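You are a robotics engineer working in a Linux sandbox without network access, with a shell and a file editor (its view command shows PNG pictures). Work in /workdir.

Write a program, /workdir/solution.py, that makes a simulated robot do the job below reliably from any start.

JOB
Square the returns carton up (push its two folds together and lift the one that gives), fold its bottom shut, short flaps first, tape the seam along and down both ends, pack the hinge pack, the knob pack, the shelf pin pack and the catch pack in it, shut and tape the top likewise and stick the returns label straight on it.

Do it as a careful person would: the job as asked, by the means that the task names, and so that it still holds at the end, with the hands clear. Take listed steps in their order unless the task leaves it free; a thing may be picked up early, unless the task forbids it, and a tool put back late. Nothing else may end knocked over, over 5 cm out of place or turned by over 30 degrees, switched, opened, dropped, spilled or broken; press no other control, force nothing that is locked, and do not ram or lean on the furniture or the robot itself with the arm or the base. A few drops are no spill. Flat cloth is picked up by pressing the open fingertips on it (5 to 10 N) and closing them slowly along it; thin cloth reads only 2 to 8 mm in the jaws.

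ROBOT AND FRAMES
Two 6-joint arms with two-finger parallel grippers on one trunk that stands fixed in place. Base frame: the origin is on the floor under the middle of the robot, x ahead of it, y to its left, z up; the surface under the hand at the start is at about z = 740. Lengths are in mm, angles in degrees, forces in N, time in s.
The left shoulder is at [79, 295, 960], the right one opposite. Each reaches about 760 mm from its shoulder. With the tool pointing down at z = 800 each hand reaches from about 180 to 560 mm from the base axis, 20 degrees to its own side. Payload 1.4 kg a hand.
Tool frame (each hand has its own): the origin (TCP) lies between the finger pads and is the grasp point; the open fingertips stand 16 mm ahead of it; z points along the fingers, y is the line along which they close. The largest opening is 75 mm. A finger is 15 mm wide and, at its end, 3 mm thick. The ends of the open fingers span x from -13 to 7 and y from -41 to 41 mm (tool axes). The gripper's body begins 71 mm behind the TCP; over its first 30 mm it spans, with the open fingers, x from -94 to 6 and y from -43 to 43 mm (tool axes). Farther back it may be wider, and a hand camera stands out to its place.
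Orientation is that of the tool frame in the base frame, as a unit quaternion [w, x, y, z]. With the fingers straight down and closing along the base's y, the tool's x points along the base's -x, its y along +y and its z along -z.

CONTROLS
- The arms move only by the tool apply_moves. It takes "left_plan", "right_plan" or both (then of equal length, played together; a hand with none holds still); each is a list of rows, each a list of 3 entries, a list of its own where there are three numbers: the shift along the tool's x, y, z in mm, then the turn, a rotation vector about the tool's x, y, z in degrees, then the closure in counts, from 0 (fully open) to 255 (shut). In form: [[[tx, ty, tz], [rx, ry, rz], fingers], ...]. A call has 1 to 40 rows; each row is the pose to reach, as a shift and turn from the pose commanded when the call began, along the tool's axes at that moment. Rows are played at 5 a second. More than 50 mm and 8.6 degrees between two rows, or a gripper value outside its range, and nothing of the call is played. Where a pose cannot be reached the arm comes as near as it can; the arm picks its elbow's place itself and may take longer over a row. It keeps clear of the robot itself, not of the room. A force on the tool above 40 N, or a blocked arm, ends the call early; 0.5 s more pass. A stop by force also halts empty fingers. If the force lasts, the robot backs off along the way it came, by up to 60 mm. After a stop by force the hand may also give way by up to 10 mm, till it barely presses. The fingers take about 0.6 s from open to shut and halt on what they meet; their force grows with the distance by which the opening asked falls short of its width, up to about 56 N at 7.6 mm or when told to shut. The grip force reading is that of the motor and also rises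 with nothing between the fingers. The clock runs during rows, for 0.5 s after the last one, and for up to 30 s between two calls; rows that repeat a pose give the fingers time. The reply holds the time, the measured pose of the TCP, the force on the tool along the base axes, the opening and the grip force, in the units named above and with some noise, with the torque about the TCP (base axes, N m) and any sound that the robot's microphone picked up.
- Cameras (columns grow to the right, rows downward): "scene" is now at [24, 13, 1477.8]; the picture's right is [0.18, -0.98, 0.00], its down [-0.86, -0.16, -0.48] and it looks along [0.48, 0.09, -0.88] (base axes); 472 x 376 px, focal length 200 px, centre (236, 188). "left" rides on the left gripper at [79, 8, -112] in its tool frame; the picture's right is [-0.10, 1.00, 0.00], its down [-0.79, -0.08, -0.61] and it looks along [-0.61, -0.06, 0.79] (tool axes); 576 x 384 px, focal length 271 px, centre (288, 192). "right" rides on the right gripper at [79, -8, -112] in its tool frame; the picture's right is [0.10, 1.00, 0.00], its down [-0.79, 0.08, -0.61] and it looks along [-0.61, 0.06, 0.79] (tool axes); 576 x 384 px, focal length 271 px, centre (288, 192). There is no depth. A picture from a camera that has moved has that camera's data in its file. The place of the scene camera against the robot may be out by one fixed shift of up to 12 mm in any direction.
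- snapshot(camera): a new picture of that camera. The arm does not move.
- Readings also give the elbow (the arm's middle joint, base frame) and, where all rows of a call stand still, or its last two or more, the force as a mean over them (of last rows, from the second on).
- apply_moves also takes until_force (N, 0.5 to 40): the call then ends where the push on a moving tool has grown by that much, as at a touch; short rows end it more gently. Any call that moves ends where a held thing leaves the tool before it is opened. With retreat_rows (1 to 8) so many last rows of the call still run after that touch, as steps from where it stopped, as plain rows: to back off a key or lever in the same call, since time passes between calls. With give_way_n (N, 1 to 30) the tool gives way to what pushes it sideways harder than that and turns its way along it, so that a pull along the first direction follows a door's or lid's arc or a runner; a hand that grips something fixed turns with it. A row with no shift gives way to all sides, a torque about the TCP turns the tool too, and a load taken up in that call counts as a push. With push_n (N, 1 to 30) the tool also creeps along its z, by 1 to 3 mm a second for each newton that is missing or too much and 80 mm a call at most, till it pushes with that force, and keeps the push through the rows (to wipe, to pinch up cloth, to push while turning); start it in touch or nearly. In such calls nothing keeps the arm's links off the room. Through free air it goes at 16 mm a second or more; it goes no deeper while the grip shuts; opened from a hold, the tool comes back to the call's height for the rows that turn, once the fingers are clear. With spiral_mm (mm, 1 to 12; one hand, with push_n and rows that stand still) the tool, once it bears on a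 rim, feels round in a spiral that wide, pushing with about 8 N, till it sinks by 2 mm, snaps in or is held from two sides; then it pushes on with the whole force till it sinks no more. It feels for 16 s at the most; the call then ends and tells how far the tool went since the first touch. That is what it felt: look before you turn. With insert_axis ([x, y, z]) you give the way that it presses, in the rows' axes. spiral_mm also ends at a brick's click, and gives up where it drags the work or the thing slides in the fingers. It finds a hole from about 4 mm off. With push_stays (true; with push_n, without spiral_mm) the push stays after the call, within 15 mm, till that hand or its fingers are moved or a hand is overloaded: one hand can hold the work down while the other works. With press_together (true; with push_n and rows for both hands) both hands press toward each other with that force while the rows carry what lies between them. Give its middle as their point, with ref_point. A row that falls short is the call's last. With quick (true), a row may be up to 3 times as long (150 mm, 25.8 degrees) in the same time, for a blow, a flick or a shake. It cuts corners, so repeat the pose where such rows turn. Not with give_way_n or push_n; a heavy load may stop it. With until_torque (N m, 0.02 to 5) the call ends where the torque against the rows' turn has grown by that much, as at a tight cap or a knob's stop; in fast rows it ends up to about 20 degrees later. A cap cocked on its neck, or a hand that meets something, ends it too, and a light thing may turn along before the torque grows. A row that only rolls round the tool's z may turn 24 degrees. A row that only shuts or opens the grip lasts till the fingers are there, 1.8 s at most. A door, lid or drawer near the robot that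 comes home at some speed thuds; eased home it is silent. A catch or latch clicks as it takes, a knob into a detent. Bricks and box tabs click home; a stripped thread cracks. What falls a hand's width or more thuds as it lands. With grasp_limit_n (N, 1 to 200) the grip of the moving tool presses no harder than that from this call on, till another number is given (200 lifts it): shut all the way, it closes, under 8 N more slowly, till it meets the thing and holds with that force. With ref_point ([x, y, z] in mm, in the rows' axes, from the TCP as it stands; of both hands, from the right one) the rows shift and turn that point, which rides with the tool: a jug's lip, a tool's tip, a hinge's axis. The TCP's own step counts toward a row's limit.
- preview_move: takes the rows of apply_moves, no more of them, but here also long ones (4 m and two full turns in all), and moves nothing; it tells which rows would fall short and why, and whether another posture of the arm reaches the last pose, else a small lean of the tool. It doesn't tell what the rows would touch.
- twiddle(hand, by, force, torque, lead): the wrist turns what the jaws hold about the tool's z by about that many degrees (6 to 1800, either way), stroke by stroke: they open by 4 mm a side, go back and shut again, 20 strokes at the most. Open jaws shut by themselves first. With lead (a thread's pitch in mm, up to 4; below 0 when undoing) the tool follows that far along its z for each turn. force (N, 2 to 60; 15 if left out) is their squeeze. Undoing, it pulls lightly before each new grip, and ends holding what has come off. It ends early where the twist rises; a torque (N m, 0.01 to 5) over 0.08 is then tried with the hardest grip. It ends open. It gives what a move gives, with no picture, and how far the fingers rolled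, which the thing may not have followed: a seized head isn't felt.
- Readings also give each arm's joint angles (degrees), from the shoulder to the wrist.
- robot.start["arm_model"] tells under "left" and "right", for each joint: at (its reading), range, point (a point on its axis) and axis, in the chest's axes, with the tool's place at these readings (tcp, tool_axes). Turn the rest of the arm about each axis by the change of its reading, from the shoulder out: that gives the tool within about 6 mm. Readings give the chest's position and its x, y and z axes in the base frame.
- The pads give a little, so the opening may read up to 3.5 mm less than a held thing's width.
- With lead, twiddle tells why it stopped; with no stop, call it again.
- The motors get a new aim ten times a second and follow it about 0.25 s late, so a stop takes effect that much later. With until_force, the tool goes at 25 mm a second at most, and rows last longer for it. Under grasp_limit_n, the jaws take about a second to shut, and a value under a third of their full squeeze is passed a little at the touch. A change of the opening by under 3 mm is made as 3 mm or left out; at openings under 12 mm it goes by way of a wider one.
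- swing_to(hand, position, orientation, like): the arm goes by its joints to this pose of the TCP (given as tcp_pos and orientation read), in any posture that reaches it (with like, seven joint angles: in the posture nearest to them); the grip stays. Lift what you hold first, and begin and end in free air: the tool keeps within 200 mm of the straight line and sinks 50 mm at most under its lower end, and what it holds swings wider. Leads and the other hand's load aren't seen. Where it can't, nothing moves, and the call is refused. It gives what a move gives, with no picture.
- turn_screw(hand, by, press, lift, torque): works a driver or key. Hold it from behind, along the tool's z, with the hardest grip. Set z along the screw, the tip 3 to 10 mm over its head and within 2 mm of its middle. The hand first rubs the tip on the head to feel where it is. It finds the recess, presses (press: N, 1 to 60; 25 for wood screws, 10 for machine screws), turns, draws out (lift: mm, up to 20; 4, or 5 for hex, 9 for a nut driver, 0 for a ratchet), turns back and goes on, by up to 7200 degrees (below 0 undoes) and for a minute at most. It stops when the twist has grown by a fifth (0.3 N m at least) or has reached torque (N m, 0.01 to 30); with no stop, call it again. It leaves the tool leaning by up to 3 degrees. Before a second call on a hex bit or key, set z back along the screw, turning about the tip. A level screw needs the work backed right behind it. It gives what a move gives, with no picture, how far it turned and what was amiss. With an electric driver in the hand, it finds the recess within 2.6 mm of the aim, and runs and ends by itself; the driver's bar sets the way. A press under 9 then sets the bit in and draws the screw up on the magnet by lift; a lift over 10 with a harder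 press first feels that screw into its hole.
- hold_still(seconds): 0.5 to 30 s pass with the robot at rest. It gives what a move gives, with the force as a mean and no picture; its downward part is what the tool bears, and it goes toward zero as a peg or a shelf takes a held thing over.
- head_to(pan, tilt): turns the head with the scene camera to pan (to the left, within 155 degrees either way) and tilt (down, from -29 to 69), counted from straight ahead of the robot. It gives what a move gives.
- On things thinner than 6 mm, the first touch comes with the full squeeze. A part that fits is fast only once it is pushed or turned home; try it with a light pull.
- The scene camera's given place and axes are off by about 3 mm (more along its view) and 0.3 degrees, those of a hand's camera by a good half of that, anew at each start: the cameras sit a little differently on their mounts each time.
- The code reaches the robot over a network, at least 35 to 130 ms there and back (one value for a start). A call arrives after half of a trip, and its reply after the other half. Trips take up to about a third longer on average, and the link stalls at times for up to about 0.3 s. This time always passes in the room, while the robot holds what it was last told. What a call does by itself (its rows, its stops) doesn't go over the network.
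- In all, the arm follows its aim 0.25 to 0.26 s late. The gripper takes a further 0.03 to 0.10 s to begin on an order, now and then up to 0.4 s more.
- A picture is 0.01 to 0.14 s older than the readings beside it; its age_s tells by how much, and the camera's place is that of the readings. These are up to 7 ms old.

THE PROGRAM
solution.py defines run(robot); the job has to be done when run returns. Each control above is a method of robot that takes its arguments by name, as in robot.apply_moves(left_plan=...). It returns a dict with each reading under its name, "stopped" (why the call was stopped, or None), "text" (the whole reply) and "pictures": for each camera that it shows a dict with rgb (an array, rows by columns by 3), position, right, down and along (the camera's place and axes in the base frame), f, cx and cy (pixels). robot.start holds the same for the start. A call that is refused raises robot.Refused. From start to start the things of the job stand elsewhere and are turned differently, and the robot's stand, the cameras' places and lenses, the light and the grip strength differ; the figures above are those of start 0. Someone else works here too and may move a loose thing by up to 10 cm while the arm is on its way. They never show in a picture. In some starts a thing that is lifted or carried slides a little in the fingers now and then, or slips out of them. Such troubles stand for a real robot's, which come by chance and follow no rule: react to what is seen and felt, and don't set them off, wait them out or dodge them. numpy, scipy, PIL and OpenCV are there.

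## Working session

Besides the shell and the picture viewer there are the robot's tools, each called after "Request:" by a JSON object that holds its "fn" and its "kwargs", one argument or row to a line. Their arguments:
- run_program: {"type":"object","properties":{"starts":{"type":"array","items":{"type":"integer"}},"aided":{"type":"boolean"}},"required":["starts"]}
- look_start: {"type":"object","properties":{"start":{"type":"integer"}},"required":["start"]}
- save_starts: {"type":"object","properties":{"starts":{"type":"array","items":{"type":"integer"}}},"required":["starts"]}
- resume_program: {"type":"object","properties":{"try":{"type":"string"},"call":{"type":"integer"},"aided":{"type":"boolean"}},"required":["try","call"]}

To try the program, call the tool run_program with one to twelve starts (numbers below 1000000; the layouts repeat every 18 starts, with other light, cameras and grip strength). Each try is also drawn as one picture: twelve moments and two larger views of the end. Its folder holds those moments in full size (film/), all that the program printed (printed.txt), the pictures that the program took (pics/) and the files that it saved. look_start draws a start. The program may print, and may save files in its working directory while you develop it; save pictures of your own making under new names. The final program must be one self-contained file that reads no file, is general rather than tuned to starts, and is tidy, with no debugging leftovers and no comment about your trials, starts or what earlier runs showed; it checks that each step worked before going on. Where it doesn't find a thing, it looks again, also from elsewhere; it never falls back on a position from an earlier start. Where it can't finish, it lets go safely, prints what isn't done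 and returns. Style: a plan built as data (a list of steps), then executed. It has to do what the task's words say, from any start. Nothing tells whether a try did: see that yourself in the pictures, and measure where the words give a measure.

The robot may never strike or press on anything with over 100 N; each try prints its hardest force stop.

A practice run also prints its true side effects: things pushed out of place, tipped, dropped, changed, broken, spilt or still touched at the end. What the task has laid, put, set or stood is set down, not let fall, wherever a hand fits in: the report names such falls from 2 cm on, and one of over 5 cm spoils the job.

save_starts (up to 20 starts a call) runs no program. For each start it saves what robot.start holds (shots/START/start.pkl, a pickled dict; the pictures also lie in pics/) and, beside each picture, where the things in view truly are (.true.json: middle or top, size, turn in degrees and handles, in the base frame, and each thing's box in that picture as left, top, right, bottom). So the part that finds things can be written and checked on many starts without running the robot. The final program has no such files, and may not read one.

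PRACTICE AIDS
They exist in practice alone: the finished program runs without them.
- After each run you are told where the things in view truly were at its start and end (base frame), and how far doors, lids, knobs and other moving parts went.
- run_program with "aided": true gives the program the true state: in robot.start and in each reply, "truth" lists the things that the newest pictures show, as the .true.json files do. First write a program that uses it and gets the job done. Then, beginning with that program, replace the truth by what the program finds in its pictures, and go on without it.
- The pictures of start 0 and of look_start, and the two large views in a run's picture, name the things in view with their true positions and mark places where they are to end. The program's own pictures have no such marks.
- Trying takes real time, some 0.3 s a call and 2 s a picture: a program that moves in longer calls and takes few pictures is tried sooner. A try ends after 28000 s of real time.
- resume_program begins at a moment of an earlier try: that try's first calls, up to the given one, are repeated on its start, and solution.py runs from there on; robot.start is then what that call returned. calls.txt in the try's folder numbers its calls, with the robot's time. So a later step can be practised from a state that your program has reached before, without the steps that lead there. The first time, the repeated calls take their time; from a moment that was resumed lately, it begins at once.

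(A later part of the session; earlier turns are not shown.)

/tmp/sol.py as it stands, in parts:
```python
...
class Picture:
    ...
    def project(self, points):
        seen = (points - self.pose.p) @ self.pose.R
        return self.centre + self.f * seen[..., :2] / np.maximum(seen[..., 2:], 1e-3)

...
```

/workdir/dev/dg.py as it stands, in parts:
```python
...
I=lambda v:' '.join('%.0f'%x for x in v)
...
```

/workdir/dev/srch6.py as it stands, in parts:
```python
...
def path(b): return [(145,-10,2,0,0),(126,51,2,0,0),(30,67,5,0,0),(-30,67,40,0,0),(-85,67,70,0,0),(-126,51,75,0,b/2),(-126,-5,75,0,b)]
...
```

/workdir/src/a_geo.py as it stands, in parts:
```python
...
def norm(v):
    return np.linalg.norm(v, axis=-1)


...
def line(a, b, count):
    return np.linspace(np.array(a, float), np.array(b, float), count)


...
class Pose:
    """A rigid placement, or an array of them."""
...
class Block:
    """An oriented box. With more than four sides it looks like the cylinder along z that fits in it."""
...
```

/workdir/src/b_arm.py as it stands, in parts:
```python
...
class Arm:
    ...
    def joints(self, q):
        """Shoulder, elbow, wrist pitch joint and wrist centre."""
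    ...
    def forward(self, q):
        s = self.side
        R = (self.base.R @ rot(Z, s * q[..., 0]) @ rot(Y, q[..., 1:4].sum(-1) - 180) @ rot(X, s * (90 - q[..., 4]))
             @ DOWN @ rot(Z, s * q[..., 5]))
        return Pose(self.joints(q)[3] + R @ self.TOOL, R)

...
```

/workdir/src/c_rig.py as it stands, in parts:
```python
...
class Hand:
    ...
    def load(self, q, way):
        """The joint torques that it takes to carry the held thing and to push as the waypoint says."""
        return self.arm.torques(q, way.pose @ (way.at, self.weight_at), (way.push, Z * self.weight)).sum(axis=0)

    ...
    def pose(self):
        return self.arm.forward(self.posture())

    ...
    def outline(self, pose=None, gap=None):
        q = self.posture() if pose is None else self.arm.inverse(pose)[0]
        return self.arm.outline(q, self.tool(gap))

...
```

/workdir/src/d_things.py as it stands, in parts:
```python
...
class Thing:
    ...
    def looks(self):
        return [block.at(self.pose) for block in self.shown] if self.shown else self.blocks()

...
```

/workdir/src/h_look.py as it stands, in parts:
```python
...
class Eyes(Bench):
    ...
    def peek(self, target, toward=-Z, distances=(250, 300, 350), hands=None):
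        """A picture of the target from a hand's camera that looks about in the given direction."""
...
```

```bash
cd /workdir && cat src/j_run.py && cat mk && cat dev/dg.py
```

```text
from i_steps import *


# ---------------------------------------------------------------- the plan and its execution

# Each step: what it does, and its actions. An action skips what is done already and checks its own result.
PLAN = [
    ("find the things", [("survey",)]),
    ("lay the tape gun ready", [("park_gun",)]),
    ("square the carton up", [("make_room",), ("slide",), ("realign",), ("square",)]),
    ("stand it bottom up", [("realign",), ("square",), ("stand_up",)]),
    ("fold the bottom shut", [("shift", 134), ("tip_short",), ("fold_short", 142),
                              ("fold_long", 1), ("fold_long", -1), ("crease_long",)]),
    ("tape the bottom", [("park_gun",), ("shift", 134), ("tape",)]),
    ("turn the carton over", [("turn_over",)]),
    *[(f"pack the {name}", [("stow", name)]) for name in SLOTS],
    ("fold the top shut", [("shift", 55), ("tip_short",), ("fold_short", 134),
                           ("fold_long", 1), ("fold_long", -1), ("crease_long",)]),
    ("tape the top", [("park_gun",), ("shift", 55), ("tape",)]),
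    ("stick the label on", [("take_label",), ("stick_label",), ("inspect_label",)]),
    ("put the tape gun back", [("return_gun",)]),
]
ATTEMPTS = 6


class Worker(Job):
    """Carries out steps, and starts a step afresh when something has gone wrong in it."""

    def __init__(self, robot):
        super().__init__(robot)
        self.lost = []

    def withdraw(self, hand):
        """Takes the push off, opens empty fingers a little, and backs off the way that has most room."""
        now = hand.pose()
        gap = hand.aim.gap if hand.thing else min(75, hand.gap + 16)
        self.go(hand, Way(now, gap), rest=2)
        ways = unit(np.outer((0, 0.5, 1, 2, 9), Z) - now.R[:, 2])
        blocks, others = self.blocks(*self.lost), self.other(hand).outline()
        stages = [Stage(now + ways * far, np.arange(len(ways)), blocks, gap, others, leeway=15) for far in range(12, 61, 12)]
        cost = sum(rate(hand, [stage]) for stage in stages)
        if hand.arm.inverse(now + ways[cost.argmin()] * 60)[1] > 3:
            self.go(hand, now + ways[cost.argmin()] * 60, step=15, rest=1)

    def free_hands(self):
        """Notes what has been dropped, takes the hands off the work, and sets down what they still hold."""
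        for hand in self.hands:
            if not hand.thing:
                hand.let_go()
            elif abs(hand.gap + 2 - hand.thing.width) > 8:
                self.lost.append(hand.thing)
                hand.let_go()
        for action, hand in itertools.product((self.withdraw, self.aside), self.hands):
            if action == self.withdraw or hand.thing not in self.things:
                with contextlib.suppress(Failure):
                    action(hand)
        for hand in self.hands:
            if hand.thing in self.things:
                self.aside(self.other(hand))
                self.put(hand, hand.thing.rest)
        self.aside()

    def recover(self):
        self.free_hands()
        if self.carton in self.things:
            self.look(self.carton)
            if self.carton.stands:
                self.look_at_flaps()
            elif self.carton.lean < 80 and max(self.carton.angles.values()) < 60:
                self.look_at_lean()
        while self.lost:
            thing = self.lost[-1]
            if isinstance(thing, Pack) and self.carton.stands and norm(thing.pose.p - self.carton.pose.p) < 260:
                if self.sees_inside(thing) or not self.lies_outside(thing):
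                    self.things.remove(thing)
            elif thing in self.things:
                self.seek(thing)
            self.lost.pop()

    def act(self, action, *details):
        getattr(self, action)(*details)
        self.carton.guesses = []

    def carry_out(self, words, actions):
        for self.attempt in range(ATTEMPTS):
            try:
                if self.attempt:
                    self.recover()
                for action in actions:
                    self.act(*action)
                return True
            except (Failure, self.robot.Refused) as trouble:
                print(f"{words}: {trouble}")
        return False

    def work(self, plan):
        """Returns the steps that are not done."""
        left = list(plan)
        while left and self.carry_out(*left[0]):
            left.pop(0)
        self.carry_out("take the hands away", [("free_hands" if left else "aside",)])
        return left


def run(robot):
    left = Worker(robot).work(PLAN)
    print("Not done: " + "; ".join(words for words, _ in left) if left else "The job is done.")
#!/bin/bash
# mk RUN CALL FROM TO : solution.py that resumes
cat > /workdir/solution.py <<EOF
import sys; sys.path.insert(0,'/workdir/dev')
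from dg import *
def run(robot):
    g=D(robot); L,R=g.hands; g.watching=${W:-False}; g.cheat=${C:-False}
    $( [ "$1" != "-" ] && echo "g.resume('$1',$2); L,R=g.hands" )
    ${PRE}
    steps(g,$3,$4)
    ${POST}
    away(g)
EOF
# debugging layer over the tidy sources
import sys,pickle,os,time,glob,builtins,zlib
sys.path.insert(0,'/workdir/src')
import importlib
for _m in sorted(glob.glob('/workdir/src/?_*.py')): _last=importlib.import_module(os.path.basename(_m)[:-3]); globals().update({k:v for k,v in vars(_last).items() if not k.startswith('__')})
DRY=os.environ.get('DRY')
def log(*a,**k):
    with open('log.txt','a') as f: builtins.print(*a,file=f)
if not DRY: print=_last.print=log
np.set_printoptions(precision=1,suppress=True,linewidth=220)
cv2.setNumThreads(1)
I=lambda v:' '.join('%.0f'%x for x in v)
TRUE={'carton':'returns carton','tape gun':'red tape gun','leaflet':'carton leaflet'}
TB={0:(540,-148),1:(495,-248),2:(537,-197),3:(539,-254),4:(632,-204),5:(547,-153),6:(634,-202),7:(543,-250),8:(588,-95),9:(536,-202),10:(502,-100),11:(546,-99),12:(536,-101),13:(547,-101),14:(583,-96),15:(584,-201),16:(540,-253),17:(546,-205)}
class Spy:
    def __init__(s,robot):
        s.r=robot; s.start=robot.start; s.Refused=robot.Refused; s.n=0; s.truth={}; s.fresh={}; s.note(robot.start,0)
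    def note(s,r,snap):
        if not snap: s.fresh={}
        if r.get('truth') is not None and (snap or not s.truth): s.fresh.update({t['name']:t for t in r['truth']}); s.truth.update(s.fresh)
    def __getattr__(s,name):
        def f(**kw):
            r=getattr(s.r,name)(**kw)
            if name!='preview_move': s.n+=1
            if name=='snapshot' and 'heard' in r.get('text',''): print('    (between calls)',[l for l in r['text'].split('\n') if 'heard' in l])
            s.note(r,name=='snapshot'); return r
        return f
def slim(p):
    q=copy.copy(p); q.hand=None
    for k in('edges','wide_edges','halved'): vars(q).pop(k,None)
    return q
def true_carton(T,old,gauge):
    """the carton by the truth, in the convention nearest to the old one"""
    W={k.split()[2]:t for k,t in T.items() if k.endswith('wall')}; out=[]
    for k,t in W.items():
        c,z=vec(*t['centre']),unit(vec(*t['axis'])); e=unit(vec(*t['pivot'])-c); a=180-t['now'] if k=='back' else t['now']
        if k=='back': u=e; d=rot(z,a)@u; n=np.cross(z,u); m=c-80*d-2*n
        else: d=e if k=='left' else -e; u=rot(z,-a)@d; sg=1 if k=='left' else -1; m=c+sg*110*u+sg*2*np.cross(d,z)
        out.append((m,u,z,d))
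    if not out: return None
    m,x,z,d=np.mean(out,axis=0); x0,z0=x,z
    z=z*np.sign(z@old.pose.R[:,2]+1e-6); x=x*np.sign(x@old.pose.R[:,0]+1e-6)
    P=Pose(m,axes(z,np.cross(z,x))); c=old.at(gauge@P); d=d*np.sign(d@P.R[:,1]); c.lean=atan2d(d@P.R[:,0],d@P.R[:,1])
    for k,t in T.items():
        if k.endswith('flap'):
            w=k.split(); end=(1 if w[3]=='bottom' else -1)*int(np.sign(z@z0)); kind=int(w[2] in('front','back'))
            side=(1 if w[2] in('right','back') else -1)*int(np.sign(np.cross(z0,x0)@P.R[:,1]) if kind else np.sign(x0@x))
            c.angles[end,kind,side]=t['now']
    return c
def why(hand,st,q):
    tool=np.vstack([hand.tool(st.gap,touching=True),st.load]); b=hand.arm.outline(q,tool); o=[(k.gaps(b).min(),'B'+I(k.pose.p)+'/'+I(2*k.half),b[k.gaps(b).argmin()],k.gaps(b).argmin()) for k in st.blocks]
    if st.others is not None:
        d=norm(b[:,None,:3]-st.others[:,:3])-b[:,None,3]-st.others[:,3]; i,j=np.unravel_index(d.argmin(),d.shape); o.append((d.min(),'other '+I(st.others[j]),b[i],i))
    m=min(o,key=lambda t:t[0]); return f'{m[0]:.0f} {m[1]} ball {m[3]}/{len(b)} {I(m[2])}'
WHY=os.environ.get('WHY','@')
class D(Worker):
    verbose=False; mem={}; gauge=Pose(); watching=False; cheat=True; looks_=0
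    def __init__(s,robot):
        super().__init__(Spy(robot)); s.t0=time.time()
    SKIP=('play','split','robot','reading','t0','mem','verbose','watching','cheat')
    def keep(s):
        if DRY: return
        s.mem[s.robot.n]=zlib.compress(pickle.dumps((s.robot.truth,{k:v for k,v in s.__dict__.items() if k not in s.SKIP})))
        with open('states.pk','ab') as f: pickle.dump((s.robot.n,s.mem[s.robot.n]),f)
    def mark(s,n):
        if DRY: return print('=',n,end=' ') if n not in('slide','stand_up','shift 55','park_gun') else print('=',n,I(s.carton.pose.p if n!='park_gun' else s.gun.pose.p),I([(s.carton if n!='park_gun' else s.gun).pose.yaw]),end=' ')
        s.keep(); print(f'== {n} at call {s.robot.n}, clock {s.reading["clock"]:.0f}, real {time.time()-s.t0:.0f}, cpu {time.process_time():.0f}')
    def act(s,*a):
        n=s.robot.n; super().act(*a)
        if s.robot.n>n or DRY: s.mark(' '.join(map(str,a)))
    def drag(s,hand,pack,*b):
        a=pack.pose.p; super().drag(hand,pack,*b); print('  DRAG',pack.name,I(a),'->',I(pack.pose.p))
    def trip(s):
        if s.tripping: s.tripping=False; raise Failure('trip')
    def recover(s):
        if DRY: raise Failure('dry')
        super().recover(); s.mark('recovered')
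    def carry_out(s,words,actions):
        print(f'STEP {[p[0] for p in PLAN+[(words,0)]].index(words)} {words} {s.robot.n}') if not DRY else 0; return super().carry_out(words,actions)
    def look_at_flaps(s):
        if DRY: return
        b=dict(s.carton.angles); super().look_at_flaps()
        if max(abs(b[k]-s.carton.angles[k]) for k in b)>13: print('   flaps',I(list(b.values())[:4]),'->',I(list(s.carton.angles.values())[:4]))
    def resume(s,run,call):
        with open(glob.glob(f'/workdir/runs/{run}*/states.pk')[0],'rb') as f:
            while f.peek(1):
                k,v=pickle.load(f)
                if k<=call: s.mem[k]=v
        if not DRY:
            with open('states.pk','wb') as f:
                for kv in s.mem.items(): pickle.dump(kv,f)
        T,rest=pickle.loads(zlib.decompress(s.mem[max(s.mem)])); s.robot.n=call; s.robot.truth=T; s.__dict__.update(rest)
        for h in s.hands:
            if DRY: s.robot.r.set(h)
            else: h.update(s.reading)
        return s
    split=0
    def play(s,rows,options,patience=12):
        if patience<12: print("    halt",s.robot.n,(s.reading["stopped"] or str([l for l in s.reading["text"].split("\n") if "reach" in l]))[:200])
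        n=len(next(iter(rows.values())))
        if s.split and n>s.split and len(rows)==2:
            for k in range(0,n,s.split): s.play({h:w[k:k+s.split] for h,w in rows.items()},options)
            return
        for hand,ws in rows.items():
            m=min([hand.arm.inverse(w.pose)[1] for w in ws]+[99])
            if m<2: print('  !! room',hand.name,round(m,1))
        try: super().play(rows,options,patience)
        except Failure:
            for hand in rows: s.show(hand)
            print('    STOP',s.robot.n,(s.reading['stopped'] or str([l for l in s.reading['text'].split('\n') if 'reach' in l]))[:300]); s.keep(); raise
        if s.verbose:
            for hand in rows: s.show(hand)
        known=('clock','left_','right_','chest','head pan','left joints','right joints','stopped','stops so far')
        ex=[l for l in s.reading['text'].split('\n') if l and not l.startswith(known)]
        if ex: print('    TEXT',s.robot.n,ex)
        s.keep()
    def anchor(s,hand):
        e=lambda:I(hand.nominal.forward(hand.q).p-hand.sent.p); a=e(); super().anchor(hand); print('    anchor',hand.name,a,'->',e(),hand.adrift)
    def plan(s,hand,stages,what,**o):
        for n,_ in enumerate(ever_closer(stages)):
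            poses,cost=choose(hand,stages,**o)
            if cost<1e3: break
        if n: print('  CLOSER',n,what)
        if cost>LOUD:
            r=[hand.arm.inverse(p) for p in poses]
            c=[st.clearance(hand,q[None])[0] for (q,_),st in zip(r,stages)]
            print(f'  plan {hand.name[0]} {what}: cost {cost:.0f} room {I([x[1] for x in r])} clear {I(c)}')
            if WHY in what: [print('\n      ',why(hand,st,q),'tool',I(p.p),I(p.R[:,2]*10)) for (q,_),st,p in zip(r,stages,poses)]
        if cost>=1e3: raise NoRoom(f"the {hand.name} hand has no room to {what}")
        return poses
    def best_grip(s,stages,what,hands=None):
        for n,_ in enumerate(ever_closer(stages)):
            cost,hand=min(((rate(hand,stages),hand) for hand in hands or s.hands),key=lambda o:o[0].min()); i=cost.argmin()
            if cost[i]<1e3: break
        if n: print('  CLOSER',n,what)
        if cost[i]>LOUD:
            al=[((st.poses+sh)[i],st) for st in stages for sh in st.shifts]
            r=[hand.arm.inverse(p) for p,st in al]
            c=[st.clearance(hand,q[None])[0] for (q,_),(_,st) in zip(r,al)]
            print(f'  grip {hand.name[0]} {what}: cost {cost[i]:.0f} room {I([x[1] for x in r])} clear {I(c)}')
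            if WHY in what: [print('      ',why(hand,st,q),'tool',I(p.p),I(p.R[:,2]*10)) for (q,_),(p,st) in zip(r,al)]
        if cost[i]>=1e3: raise NoRoom(f"no hand has room to {what}")
        return hand,i
    def travel(s,hand,pose,*a,**k):
        try: super().travel(hand,pose,*a,**k)
        except Failure as e:
            if 'no free way' in str(e):
                for nm,p in(('from',hand.aim.pose),('to',pose)):
                    q,room=hand.arm.inverse(p); b=hand.arm.outline(q,hand.tool(a[0] if a and not hand.thing else None))
                    c={t.name[:6]:int(clearance(b,t.blocks())) for t in s.things if t is not hand.thing}; c['trunk']=int(clearance(b,TRUNK)); c['other']=int(clearance(b,[],s.other(hand).outline()))
                    print('   NOWAY',nm,I(p.p),'room %.0f'%room,{k:v for k,v in c.items() if v<15})
            raise
    def show(s,hand):
        p=hand.pose(); a=hand.aim.pose
        print(f"[{s.robot.n}] {hand.name[0]} p={I(p.p)} e={I(p.p-a.p)}|{I(rotvec(p.R@a.R.T))} F={I(hand.force)} g={hand.gap:.0f}/{hand.squeeze:.0f} q={I(hand.q)}")
    def snap(s,c,name):
        if not DRY: p=s.picture(c); cv2.imwrite(name+'.png',p.rgb[:,:,::-1]); pickle.dump(slim(p),open(name+'.pkl','wb'))
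    def true(s,th,T=None):
        T=s.robot.fresh if T is None else T
        if th.name=='carton': return true_carton(T,th,s.gauge)
        t=T.get(TRUE.get(th.name,th.name))
        if t and 'centre' in t:
            tw=th.at(s.gauge@level(*t['centre'],t['yaw'])); tw.tilt=t.get('tilt')
            if th.turn==90 and tw.pose.R[:,0]@th.pose.R[:,0]<0: tw.pose=tw.pose@Pose(R=rot(Z,180))
            return tw
    def tell(s,th,tr):
        o=f'{th.name[:6]} {I(th.pose.p)} y{th.pose.yaw:.0f}'
        up=lambda c:[c.lean,*list(c.angles.values())[:4]]
        if th.name=='carton': o+=' ['+I(up(th))+']'
        if tr:
            o+=f' ERR {I(th.pose.p-tr.pose.p)}|{I(rotvec(th.pose.R@tr.pose.R.T))}'+(f' tilt{tr.tilt}' if getattr(tr,'tilt',0) else '')
            if th.name=='carton': o+=' ['+I(np.subtract(up(th),up(tr)))+']'
        return o
    def accept(s,thing,found,share,pictures):
        tr=s.true(found) if s.things and hasattr(s,'surveyed') else None
        if hasattr(s,'surveyed'):
            with open(f'look{s.robot.n}.pk','wb') as f: pickle.dump(dict(thing=thing,found=found,true=tr,pictures=[slim(p) for p in pictures[-3:]],screens=s.screens(thing),T=s.robot.fresh),f)
            print(f'   look {s.robot.n} {"".join(p.camera[0] for p in pictures)} {share:.2f}',s.tell(found,tr),'moved',I(thing.pose.distance(found.pose)))
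        if s.cheat and tr and thing.name=='carton':
            if max(found.pose.distance(tr.pose))>5 or abs(found.lean-tr.lean)>5 or share<=thing.sure: print('      (truth used)'); found=tr; share=1
        return super().accept(thing,found,share,pictures)
    def survey(s):
        if DRY:
            T=s.robot.truth; s.carton.turn=60; s.things=[s.table,s.carton,s.leaflet,s.feeder,s.gun,*s.packs.values()]; s.table.pose=level(*TB[s.robot.r.n],740,0)
            for th in s.things[1:]:
                t=T[TRUE.get(th.name,th.name)]; th.pose=level(*t['centre'],t['yaw'])
            s.carton.pose=s.carton.pose@Pose((80,0,4.5),rot(X,90)); s.aside(); return
        super().survey(); s.surveyed=True
        E=[(th.pose.p,tr.pose.p) for th in s.things[3:] for tr in [s.true(th,s.robot.truth)] if tr]
        if E:
            a,b=np.array(E).transpose(1,0,2); w=np.array([1,3,.5,.5,.5,.5])[:len(a)]; ca,cb=w@a/w.sum(),w@b/w.sum(); da,db=(a-ca)[:,:2],(b-cb)[:,:2]
            yaw=atan2d(w@(db[:,0]*da[:,1]-db[:,1]*da[:,0]),w@(da*db).sum(1)); s.gauge=Pose(ca*(1,1,0),rot(Z,yaw))@Pose(-cb*(1,1,0))
            print('  gauge',I((ca-cb)),'%.1f'%yaw,'errs',' '.join('%.0f'%norm(th.pose.p-tr.pose.p) for th in s.things[1:] for tr in [s.true(th,s.robot.truth)] if tr))
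    def look(s,thing): return Pose() if DRY else super().look(thing)
    def bare_of_tape(s):
        if not DRY: return super().bare_of_tape()
        for out,h in ((-X,s.left),(X,s.right)): s.peek(s.carton.pose@(114*out+32*Z),-s.carton.pose.R@(out+.8*Z),(200,250,300),[h])
        return []
    def picture(s,*a): return None if DRY else super().picture(*a)
    def label_at(s,p): return False if DRY else super().label_at(p)
    def inspect_label(s): return DRY or super().inspect_label()
    def follows(s,thing): return True if DRY else super().follows(thing)
    def glance(s,thing): return True if DRY else super().glance(thing)
    def check_grip(s,hand,*a):
        if DRY: return 0,0
        r=super().check_grip(hand,*a); print('      slip',I(r),'gap %.1f/%.0f'%(hand.gap,hand.squeeze)); return r
    def watch(s,tag):
        if DRY: return
        if not s.watching: return print('   ##',tag,'F',I(s.left.force),'|',I(s.right.force)) if str(tag).startswith(('floor','miss','label','follows')) else where(s,tag) if tag=='roll' and s.robot.start.get('truth') else 0
        s.robot.snapshot(camera='scene'); c=s.true(s.carton)
        print('   ##',s.robot.n,tag,c and s.tell(c,None),c and 'z '+I(c.pose.R[:,2]*100),'F',I(s.left.force),'|',I(s.right.force))
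    def pick(s,hand,thing,pose,*a):
        if DRY: s.robot.r.width[hand.name]=thing.width-2
        r=super().pick(hand,thing,pose,*a)
        if DRY: s.robot.r.width[hand.name]=0
        return r
if DRY: _last.ATTEMPTS=1
LOUD=int(os.environ.get('LOUD',30))
def away(g):
    if not DRY: g.snap('scene','end')
    g.robot.head_to(pan=150,tilt=-20)
def steps(g,a=0,b=99):
    plan=PLAN[a:b]
    if getattr(g,'tripping',0): plan[0]=(plan[0][0],[('trip',)]+plan[0][1])
    try: left=g.work(plan)
    except Exception: import traceback; print(traceback.format_exc()[-900:]); left=[('crash',0)]
    print('END',g.robot.n,'%.0f'%g.reading['clock'],'NOT DONE '+left[0][0] if left else 'done')
def where(g,tag=''):
    g.robot.snapshot(camera='scene'); h=g.right; t=g.robot.fresh.get('red tape gun'); c=g.true(g.carton,g.robot.truth) or g.carton
    F=h.pose()@h.grip.inv(); o=''
    if t and t.get('handles'):
        m,hd=g.gauge@vec(*t['centre']),g.gauge@vec(*t['handles'][0]); a,b=unit(F.R@vec(-93,-18.5,0)),unit(hd-m)
        R=rot(np.cross(a,b)+1e-9,np.degrees(np.arccos(min(1,a@b))))@F.R; G=c.pose.inv()@Pose(m,R); o=f'true {I(G@Gun.ROLLER)} t{atan2d(G.R[2,1],G.R[0,1]):.0f}'
    G=g.carton.pose.inv()@F; A=g.carton.pose.inv()@h.aim.pose@h.grip.inv()
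    print('  ',g.robot.n,tag,o,'| fk',I(G@Gun.ROLLER),'t%.0f'%atan2d(G.R[2,1],G.R[0,1]),'| aim',I(A@Gun.ROLLER),'F',I(c.pose.R.T@h.force),'c',I(g.carton.pose.inv()@c.pose.p))
def ends(g,tag,which='L'):
    c=g.carton.pose
    for nm,t,w,h in (("T",(0,0,55),-Z,g.left),("R",(114,0,20),c.R@vec(-1,0,-.8),g.right),("L",(-114,0,20),c.R@vec(1,0,-.8),g.left)):
        if nm in which: p=g.peek(c@t,w,(200,250,300),[h]); cv2.imwrite(tag+nm+".png",p.rgb[:,:,::-1]); pickle.dump((slim(p),g.carton),open(tag+nm+".pkl","wb"))
```

```bash
cd /workdir && ls runs/127_start63/ runs/127_start63/pics | head -80; cat dev/ed.py; cat dev/mos.py; ls dev
```

```text
runs/127_start63/:
calls.txt
end.pkl
end.png
film
film.png
log.txt
look272.pk
look273.pk
look275.pk
look278.pk
look283.pk
look285.pk
look287.pk
look290.pk
look293.pk
look311.pk
look312.pk
look347.pk
look354.pk
look355.pk
look390.pk
look397.pk
look398.pk
look433.pk
look440.pk
look441.pk
look476.pk
pics
printed.txt
solution.py
states.pk

runs/127_start63/pics:
308_scene.json
308_scene.png
309_scene.json
309_scene.png
310_scene.json
310_scene.png
311_scene.json
311_scene.png
313_scene.json
313_scene.png
314_right.json
314_right.png
318_scene.json
318_scene.png
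319_right.json
319_right.png
321_scene.json
321_scene.png
323_right.json
323_right.png
327_right.json
327_right.png
331_left.json
331_left.png
334_left.json
334_left.png
336_left.json
336_left.png
338_left.json
338_left.png
341_left.json
341_left.png
350_scene.json
350_scene.png
351_scene.json
351_scene.png
353_left.json
353_left.png
355_left.json
355_left.png
357_left.json
357_left.png
360_left.json
360_left.png
364_right.json
364_right.png
def sub(f,a,b,n=1):
    f='/workdir/src/'+f if '/' not in f else f
    import glob; f=glob.glob(f+'*')[0] if not f.endswith('.py') else f
    s=open(f).read(); assert s.count(a)>=1,(f,a); assert n==0 or s.count(a)==1,('many',f,a); open(f,'w').write(s.replace(a,b))
# mos.py out files... : mosaic, 2 columns
import sys,cv2,numpy as np
ims=[cv2.resize(cv2.imread(f),(576,384)) for f in sys.argv[1:]]
ims+=[0*ims[0]]*(len(ims)%2)
cv2.imwrite('/tmp/a.png',np.vstack([np.hstack(ims[k:k+2]) for k in range(0,len(ims),2)]))
__pycache__
arms.py
ba.py
ba1.py
ba2.py
base0.py
calall.py
core.py
crop.py
dbg.py
design.py
dg.py
dry.py
ed.py
f.py
fitarm.py
fitfk.py
fitk.py
gunm.py
gunmap.py
hyp.py
lay.py
lib1.py
lk.py
m.py
mos.py
orth18.py
outl.py
packs.py
park.py
reg.py
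rp.py
shape.py
sq.py
srch1.py
srch2.py
srch3.py
srch4.py
srch5.py
srch6.py
st.py
state
stt.py
sv.py
t_turn.py
tails.py
tips.py
tmp1.py
top.py
tr.py
two.py
why.py
z.py
```

```bash
cd /workdir && sed -n 1,75p src/f_see.py; grep -n "^def \|^class \|    def " src/a_geo.py
```

```text
from e_plan import *


# ---------------------------------------------------------------- pictures

DIRECTIONS = 12
OPPONENTS = np.float32([[0.33, 1.2, 0], [0.33, -1.2, 1], [0.33, 0, -1]])


def shades(rgb):
    return np.log(np.float32(rgb) + 12) @ OPPONENTS


def nudged(pose, change):
    """The pose after a shift and a turn along its own axes."""
    return pose @ Pose(change[:3], from_rotvec(change[3:]))


class Picture:
    """A picture, where its camera truly was, and in which of its pixels the robot may hide the subject."""

    def __init__(self, shot, camera, rig, subject):
        self.rgb, self.camera, self.f = shot["rgb"], camera, shot["f"]
        self.centre = vec(shot["cx"], shot["cy"]) - 0.5
        told = np.column_stack([shot["right"], shot["down"], shot["along"]])
        self.told = Pose(shot["position"], Rotation.from_matrix(told).as_matrix())
        self.hand = dict(zip(HANDS, rig.hands)).get(camera)
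        if self.hand:
            self.q = self.hand.posture() - self.hand.offset
            self.mount = self.hand.nominal.forward(self.hand.q).inv() @ self.told
        self.pose = nudged(self.hand.pose() @ self.mount if self.hand else self.told, rig.lenses[camera])
        self.tint = rig.tints[camera]
        self.clear = np.ones(self.rgb.shape[:2], np.uint8)
        self.hide(TRUNK[0].balls(60), 5)
        for hand in rig.hands:
            between_pads = hand is self.hand and subject is not None and subject is hand.thing
            for balls in hand.arm.parts(hand.posture(), hand.gap)[2 * between_pads:]:
                self.hide(balls, 3 if hand is self.hand else 10)

    def project(self, points):
        seen = (points - self.pose.p) @ self.pose.R
        return self.centre + self.f * seen[..., :2] / np.maximum(seen[..., 2:], 1e-3)

    def hide(self, balls, margin):
        ring = self.pose.R @ rot(Z, np.arange(0, 360, 45)) @ X
        points = (balls[:, None, :3] + ring * (1.1 * balls[:, None, 3:] + margin)).reshape(-1, 3)
        points = points[(points - self.pose.p) @ self.pose.R[:, 2] > 12]
        if len(points):
            cv2.fillConvexPoly(self.clear, cv2.convexHull(self.project(points).astype(np.int32)), 0)

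    def read(self, image, pixels, smooth=cv2.INTER_LINEAR):
        """The image's values at the pixels, and zero beyond its edges."""
        flat = np.clip(pixels, -9, 9999).astype(np.float32).reshape(-1, 2)
        rows = np.resize(flat, (len(flat) // 1000 + 1, 1000, 2))
        values = cv2.remap(image, rows, None, smooth).reshape(rows.size // 2, -1)[:len(flat)]
        return values.reshape(pixels.shape[:-1] + image.shape[2:])

    def shows(self, pixels):
        return self.read(self.clear, pixels, cv2.INTER_NEAREST) > 0

    def colours(self, points):
        """Brightness, redness and yellowness at the points, counted from the table's, and which points are shown."""
        pixels = self.project(points)
        return shades(self.read(self.rgb, pixels)) - self.tint, self.shows(pixels)

    def halved(self):
        small = copy.copy(self)
        vars(small).pop("edges", None), vars(small).pop("wide_edges", None)
        small.rgb, small.clear = cv2.pyrDown(self.rgb), self.clear[::2, ::2].copy()
        small.f, small.centre = self.f / 2, self.centre / 2
        return small

    def coarse(self, point, size):
        """The picture shrunk till a pixel covers about that size at the point."""
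17:class Failure(Exception):
21:class NoRoom(Failure):
25:class Moved(Failure):
31:def vec(*a):
35:def norm(v):
39:def unit(v):
44:def sind(a):
48:def cosd(a):
52:def atan2d(y, x):
56:def wrap(a, period=360.0):
60:def heading(v):
64:def line(a, b, count):
68:def grid(*ranges):
73:def rot(axis, deg):
80:def spin(R, v):
84:def rotvec(R):
88:def from_rotvec(v):
92:def axes(z, y):
99:class Pose:
102:    def __init__(self, p=(0, 0, 0), R=np.eye(3)):
105:    def __matmul__(self, other):
112:    def __add__(self, shift):
115:    def __sub__(self, shift):
118:    def __getitem__(self, index):
123:    def yaw(self):
126:    def inv(self):
130:    def turned(self, axis, deg, about):
134:    def toward(self, other, part, point=(0, 0, 0)):
139:    def distance(self, other):
143:def placed(point, where, R):
148:def level(x, y, z, yaw):
152:def dots(points):
157:def carried(pose, balls):
163:class Block:
166:    def __init__(self, pose, size, sides=4):
169:    def at(self, frame):
172:    def gaps(self, balls):
176:    def balls(self, spacing=25.0):
```

```bash
cd /workdir && cat > /tmp/t1.py <<'EOF'
import sys; sys.path.insert(0,'/workdir/dev')
import os; os.environ['DRY']='1'
from dg import *
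ims=[]
for n in (283,285,287):
    d=pickle.load(open(f'runs/127_start63/look{n}.pk','rb'))
    f=d['found']; print(n,f.roll,I(f.pose.p),f.pose.yaw,[p.camera for p in d['pictures']])
    for p in d['pictures']:
        if p.camera=='scene': continue
        c=p.project(f.pose@vec(20,0,0)); 
        im=cv2.resize(p.rgb[:,:,::-1],None,fx=3,fy=3,interpolation=cv2.INTER_CUBIC)
        pts,_,_=outline(f.looks(),p)
        for u in (p.project(pts)+.5)*3: cv2.circle(im,tuple(u.astype(int)),2,(0,255,0),-1)
        # plate plane grid
        for x in range(-60,161,20):
            for y in range(-80,81,20):
                u=(p.project(f.pose@vec(x,y,-29))+.5)*3; cv2.circle(im,tuple(u.astype(int)),3 if (x,y)==(0,0) else 1,(255,0,0),-1)
        x0,y0=np.clip((c*3-(400,300)).astype(int),0,(1728-800,1152-600)); ims.append(im[y0:y0+600,x0:x0+800])
cv2.imwrite('/tmp/a.png',np.hstack(ims[-2:]))
EOF
python3 /tmp/t1.py
```

```text
283 180 470 -520 769 89.38443693040836 ['scene', 'right']
285 180 468 -522 769 87.58051402951206 ['scene']
287 180 470 -520 769 89.67651286162888 ['right', 'scene']
```

View /tmp/a.png

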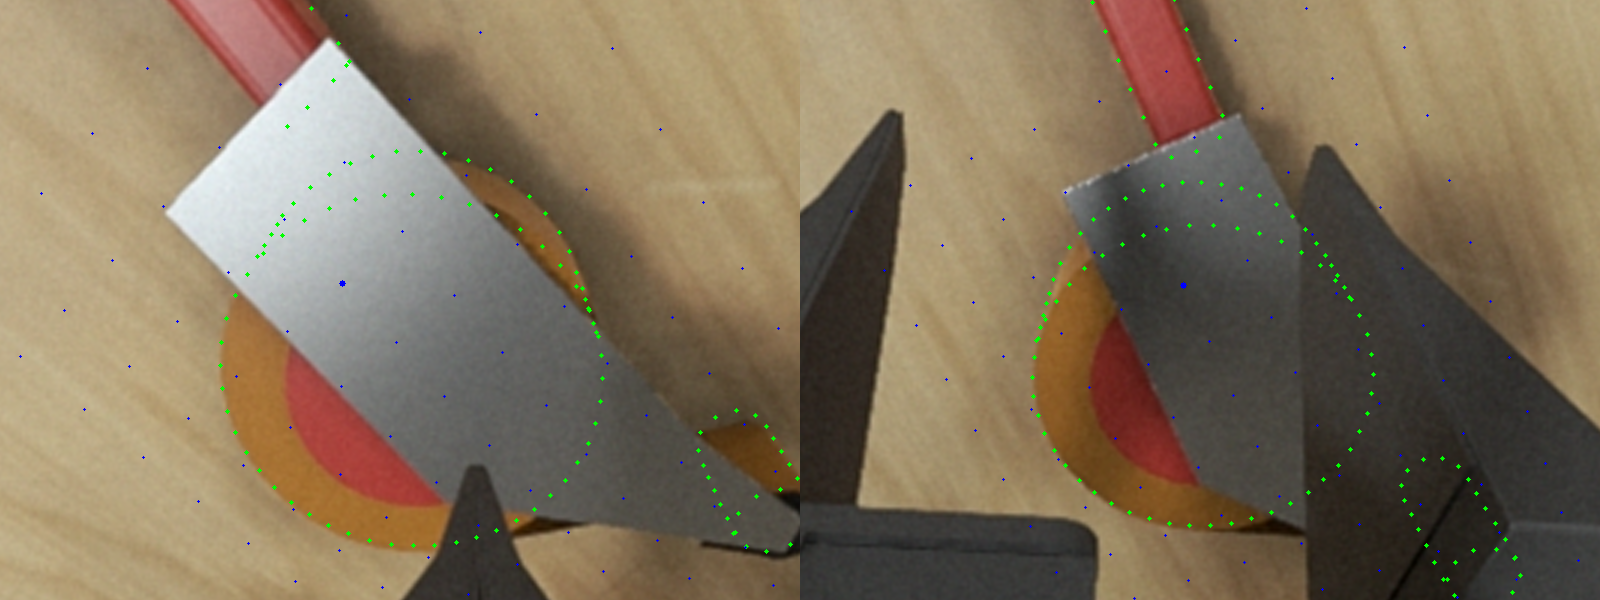

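```bash
cd /workdir && cat > /tmp/t2.py <<'EOF'
import sys; sys.path.insert(0,'/workdir/dev')
import os; os.environ['DRY']='1'
from dg import *
base=Gun.shown
for name,extra in (('none',[]),('plate',[box((19,-9,-27.5),(120,60,3))]),('plate2',[box((10,-9,-27.5),(102,60,3))]),('plate3',[box((10,-9,-27.5),(102,60,3)),Block(Pose((98,-36,-27.5),rot(Z,-24)),(116,30,3))])):
  for tilt in (0,4,-4):
    o=[]
    for n in (272,273,275,278,283,285,287,290,293):
        d=pickle.load(open(f'runs/127_start63/look{n}.pk','rb'))
        f=d['found']
        if f.name!='tape gun': continue
        f.shown=base+extra
        if f.roll==180: f.pose=f.pose@Pose(R=rot(X,tilt))
        t,sh=fit(f,d['pictures'],d['screens']); o.append(f'{n}/{f.roll}:{sh:.2f}')
    print(name,tilt,*o)
EOF
python3 /tmp/t2.py
```

```text
none 0 275/-90:0.69 278/-90:0.78 283/180:0.50 285/180:0.65 287/180:0.64 290/180:0.62 293/180:0.62
none 4 275/-90:0.69 278/-90:0.78 283/180:0.50 285/180:0.63 287/180:0.60 290/180:0.60 293/180:0.60
none -4 275/-90:0.69 278/-90:0.78 283/180:0.56 285/180:0.65 287/180:0.62 290/180:0.61 293/180:0.61
plate 0 275/-90:0.64 278/-90:0.74 283/180:0.51 285/180:0.70 287/180:0.72 290/180:0.72 293/180:0.72
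plate 4 275/-90:0.64 278/-90:0.74 283/180:0.56 285/180:0.68 287/180:0.69 290/180:0.70 293/180:0.70
plate -4 275/-90:0.64 278/-90:0.74 283/180:0.56 285/180:0.69 287/180:0.73 290/180:0.71 293/180:0.71
plate2 0 275/-90:0.64 278/-90:0.74 283/180:0.51 285/180:0.69 287/180:0.72 290/180:0.71 293/180:0.71
plate2 4 275/-90:0.64 278/-90:0.74 283/180:0.57 285/180:0.67 287/180:0.69 290/180:0.69 293/180:0.69
plate2 -4 275/-90:0.64 278/-90:0.74 283/180:0.57 285/180:0.69 287/180:0.72 290/180:0.71 293/180:0.71
plate3 0 275/-90:0.57 278/-90:0.69 283/180:0.49 285/180:0.69 287/180:0.71 290/180:0.68 293/180:0.68
plate3 4 275/-90:0.57 278/-90:0.69 283/180:0.52 285/180:0.67 287/180:0.69 290/180:0.65 293/180:0.65
plate3 -4 275/-90:0.57 278/-90:0.69 283/180:0.52 285/180:0.67 287/180:0.70 290/180:0.67 293/180:0.67
```

```bash
cd /workdir && grep -n -i -B3 -A3 "body" runs/127_start63/log.txt | cut -c1-330 | head -40; grep -h -i "body\|itself" runs/*/log.txt | cut -c1-260 | sort | uniq -c | sort -rn | head
```

```text
22-    anchor left 3 -4 1 -> 1 -2 0 False
23-   look 311 s 0.52 carton 425 -155 871 y-72 [-1 88 88 83 60] moved 2 0
24-   look 312 s 0.52 carton 426 -155 870 y-72 [-1 88 88 84 58] moved 3 0
25:    halt 330 ["right hand out of reach, approached as far as the arm can: row 4 (row 4: the arm would meet the robot's body; short by 4.0 mm and 4.0 degrees)"]
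26:    halt 331 ["right hand out of reach, approached as far as the arm can: row 1 (row 1: the arm would meet the robot's body; short by 7.0 mm and 7.0 degrees)"]
27:    halt 332 ["right hand out of reach, approached as far as the arm can: row 1 (row 1: the arm would meet the robot's body; short by 6.0 mm and 7.0 degrees)"]
28:    halt 333 ["right hand out of reach, approached as far as the arm can: row 1 (row 1: the arm would meet the robot's body; short by 6.0 mm and 7.0 degrees)"]
29:    halt 334 ["right hand out of reach, approached as far as the arm can: row 1 (row 1: the arm would meet the robot's body; short by 7.0 mm and 7.0 degrees)"]
30:    halt 335 ["right hand out of reach, approached as far as the arm can: row 1 (row 1: the arm would meet the robot's body; short by 6.0 mm and 7.0 degrees)"]
31:    halt 336 ["right hand out of reach, approached as far as the arm can: row 1 (row 1: the arm would meet the robot's body; short by 6.0 mm and 7.0 degrees)"]
32:    halt 337 ["right hand out of reach, approached as far as the arm can: row 1 (row 1: the arm would meet the robot's body; short by 6.0 mm and 7.0 degrees)"]
33:    halt 338 ["right hand out of reach, approached as far as the arm can: row 1 (row 1: the arm would meet the robot's body; short by 6.0 mm and 7.0 degrees)"]
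34:    halt 339 ["right hand out of reach, approached as far as the arm can: row 1 (row 1: the arm would meet the robot's body; short by 6.0 mm and 7.0 degrees)"]
35:    halt 340 ["right hand out of reach, approached as far as the arm can: row 1 (row 1: the arm would meet the robot's body; short by 6.0 mm and 7.0 degrees)"]
36:    halt 341 ["right hand out of reach, approached as far as the arm can: row 1 (row 1: the arm would meet the robot's body; short by 6.0 mm and 7.0 degrees)"]
37-[342] r p=237 -280 912 e=0 0 0|0 0 0 F=0 -0 0 g=75/0 q=18 -25 139 51 107 17
38:    STOP 342 ["right hand out of reach, approached as far as the arm can: row 1 (row 1: the arm would meet the robot's body; short by 6.0 mm and 7.0 degrees)"]
39-[342] r p=237 -280 912 e=0 0 0|0 0 0 F=0 -0 0 g=75/0 q=18 -25 139 51 107 17
40:    STOP 342 ["right hand out of reach, approached as far as the arm can: row 1 (row 1: the arm would meet the robot's body; short by 6.0 mm and 7.0 degrees)"]
41-[342] r p=237 -280 912 e=0 0 0|0 0 0 F=0 -0 0 g=75/0 q=18 -25 139 51 107 17
42:    STOP 342 ["right hand out of reach, approached as far as the arm can: row 1 (row 1: the arm would meet the robot's body; short by 6.0 mm and 7.0 degrees)"]
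43-[342] r p=237 -280 912 e=0 0 0|0 0 0 F=0 -0 0 g=75/0 q=18 -25 139 51 107 17
44:    STOP 342 ["right hand out of reach, approached as far as the arm can: row 1 (row 1: the arm would meet the robot's body; short by 6.0 mm and 7.0 degrees)"]
45-[342] r p=237 -280 912 e=0 0 0|0 0 0 F=0 -0 0 g=75/0 q=18 -25 139 51 107 17
46:    STOP 342 ["right hand out of reach, approached as far as the arm can: row 1 (row 1: the arm would meet the robot's body; short by 6.0 mm and 7.0 degrees)"]
47-[342] r p=237 -280 912 e=0 0 0|0 0 0 F=0 -0 0 g=75/0 q=18 -25 139 51 107 17
48:    STOP 342 ["right hand out of reach, approached as far as the arm can: row 1 (row 1: the arm would meet the robot's body; short by 6.0 mm and 7.0 degrees)"]
49-[342] r p=237 -280 912 e=0 0 0|0 0 0 F=0 -0 0 g=75/0 q=18 -25 139 51 107 17
50:    STOP 342 ["right hand out of reach, approached as far as the arm can: row 1 (row 1: the arm would meet the robot's body; short by 6.0 mm and 7.0 degrees)"]
51-[342] r p=237 -280 912 e=0 0 0|0 0 0 F=0 -0 0 g=75/0 q=18 -25 139 51 107 17
52:    STOP 342 ["right hand out of reach, approached as far as the arm can: row 1 (row 1: the arm would meet the robot's body; short by 6.0 mm and 7.0 degrees)"]
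53-[342] r p=237 -280 912 e=0 0 0|0 0 0 F=0 -0 0 g=75/0 q=18 -25 139 51 107 17
54:    STOP 342 ["right hand out of reach, approached as far as the arm can: row 1 (row 1: the arm would meet the robot's body; short by 6.0 mm and 7.0 degrees)"]
55-[342] r p=237 -280 912 e=0 0 0|0 0 0 F=0 -0 0 g=75/0 q=18 -25 139 51 107 17
56:    STOP 342 ["right hand out of reach, approached as far as the arm can: row 1 (row 1: the arm would meet the robot's body; short by 6.0 mm and 7.0 degrees)"]
57-[342] r p=237 -280 912 e=0 0 0|0 0 0 F=0 -0 0 g=75/0 q=18 -25 139 51 107 17
58:    STOP 342 ["right hand out of reach, approached as far as the arm can: row 1 (row 1: the arm would meet the robot's body; short by 6.0 mm and 7.0 degrees)"]
59-[342] r p=237 -280 912 e=0 0 0|0 0 0 F=0 -0 0 g=75/0 q=18 -25 139 51 107 17
60:    STOP 342 ["right hand out of reach, approached as far as the arm can: row 1 (row 1: the arm would meet the robot's body; short by 6.0 mm and 7.0 degrees)"]
61-[342] r p=237 -280 912 e=0 0 0|0 0 0 F=0 -0 0 g=75/0 q=18 -25 139 51 107 17
     13     STOP 471 ["right hand out of reach, approached as far as the arm can: row 1 (row 1: the arm would meet the robot's body; short by 5.0 mm and 7.0 degrees)"]
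     13     STOP 428 ["right hand out of reach, approached as far as the arm can: row 1 (row 1: the arm would meet the robot's body; short by 6.0 mm and 7.0 degrees)"]
     13     STOP 385 ["right hand out of reach, approached as far as the arm can: row 1 (row 1: the arm would meet the robot's body; short by 6.0 mm and 7.0 degrees)"]
     13     STOP 342 ["right hand out of reach, approached as far as the arm can: row 1 (row 1: the arm would meet the robot's body; short by 6.0 mm and 7.0 degrees)"]
      2     STOP 453 ["left hand out of reach, approached as far as the arm can: row 1 (row 1: the arm would meet the robot's body; short by 17.0 mm and 1.0 degrees)"]
      2     STOP 438 ["left hand out of reach, approached as far as the arm can: row 1 (row 1: the arm would meet the robot's body; short by 17.0 mm and 1.0 degrees)"]
      2     STOP 427 ["left hand out of reach, approached as far as the arm can: row 1 (row 1: the arm would meet the robot's body; short by 16.0 mm and 1.0 degrees)"]
      2     STOP 423 ["left hand out of reach, approached as far as the arm can: row 1 (row 1: the arm would meet the robot's body; short by 19.0 mm and 1.0 degrees)"]
      2     STOP 412 ["left hand out of reach, approached as far as the arm can: row 1 (row 1: the arm would meet the robot's body; short by 14.0 mm and 1.0 degrees)"]
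      2     STOP 406 ["left hand out of reach, approached as far as the arm can: row 1 (row 1: the arm would meet the robot's body; short by 17.0 mm and 1.0 degrees)"]
```

```bash
cd /workdir && cat dev/stt.py; cat > /tmp/t3.py <<'EOF'
import sys; sys.path.insert(0,'/workdir/dev')
import os; os.environ['DRY']='1'
from dg import *
def own(arm,q):
    shoulder, elbow = arm.joints(q)[:2]
    pts=arm.forward(q)@vec(82,-8*arm.side,-120)
    return norm(pts-line(shoulder,elbow,8)).min(axis=0)
A={h:Arm(h) for h in HANDS}
print('stuck',own(A['right'],vec(18,-25,139,51,107,17)))
for h in HANDS: print([round(own(A[h],vec(*v))) for v in VIEWS[h]+[(0,-30,75,60,90,0)]])
res=[]
for f in sorted(glob.glob('runs/12[235]*/states.pk')):
    m=[]
    with open(f,'rb') as fh:
        while fh.peek(1):
            k,v=pickle.load(fh)
            try: T,rest=pickle.loads(zlib.decompress(v))
            except Exception as e: break
            for h in rest['hands']: m.append((round(own(A[h.name],h.q)),k,h.name[0],I(h.q)))
    m.sort(); print(f[5:17],m[:2])
EOF
python3 /tmp/t3.py
```

```text
import os,sys; os.environ['DRY']='1'; sys.path[:0]=['/workdir/dev','/workdir']
from dg import *
def state(run,call):
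    mem={}
    with open(glob.glob(f'/workdir/runs/{run}*/states.pk')[0],'rb') as f:
        while f.peek(1): k,v=pickle.load(f); mem[k]=v
    return pickle.loads(zlib.decompress(mem[max(k for k in mem if k<=call)]))[1]
stuck 66.63790989395972
[198, 213, 215, 289, 190, 300, 347, 218]
[226, 213, 273, 166, 135, 389, 160, 218]
122_start39/ [(135, 27, 'r', '78 -35 145 74 150 -40'), (161, 117, 'r', '-22 19 87 80 73 -18')]
123_start43/ [(135, 27, 'r', '78 -35 144 74 149 -40'), (162, 31, 'r', '-8 4 111 63 80 -23')]
125_start61/ [(135, 27, 'r', '78 -35 144 74 150 -40'), (162, 31, 'r', '-8 4 111 63 79 -24')]
125_start63/ [(135, 27, 'r', '78 -35 144 75 150 -39'), (162, 31, 'r', '-8 4 111 62 80 -23')]
125_start68/ [(129, 2, 'l', '7 1 99 80 90 6'), (135, 27, 'r', '78 -35 144 74 150 -39')]
125_start70/ [(136, 27, 'r', '78 -35 145 74 150 -40'), (146, 368, 'l', '44 12 126 42 90 -15')]
125_start71/ [(134, 27, 'r', '78 -34 144 74 150 -39'), (146, 362, 'l', '4 -5 143 33 104 50')]
125_start72/ [(135, 27, 'r', '78 -35 144 74 150 -40'), (162, 2, 'l', '16 14 94 71 90 16')]
125_start75/ [(135, 27, 'r', '78 -35 145 74 150 -40'), (160, 239, 'r', '-2 -44 151 16 66 57')]
125_start82/ [(134, 27, 'r', '78 -35 145 73 150 -40'), (149, 2, 'l', '13 9 101 70 90 12')]
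```

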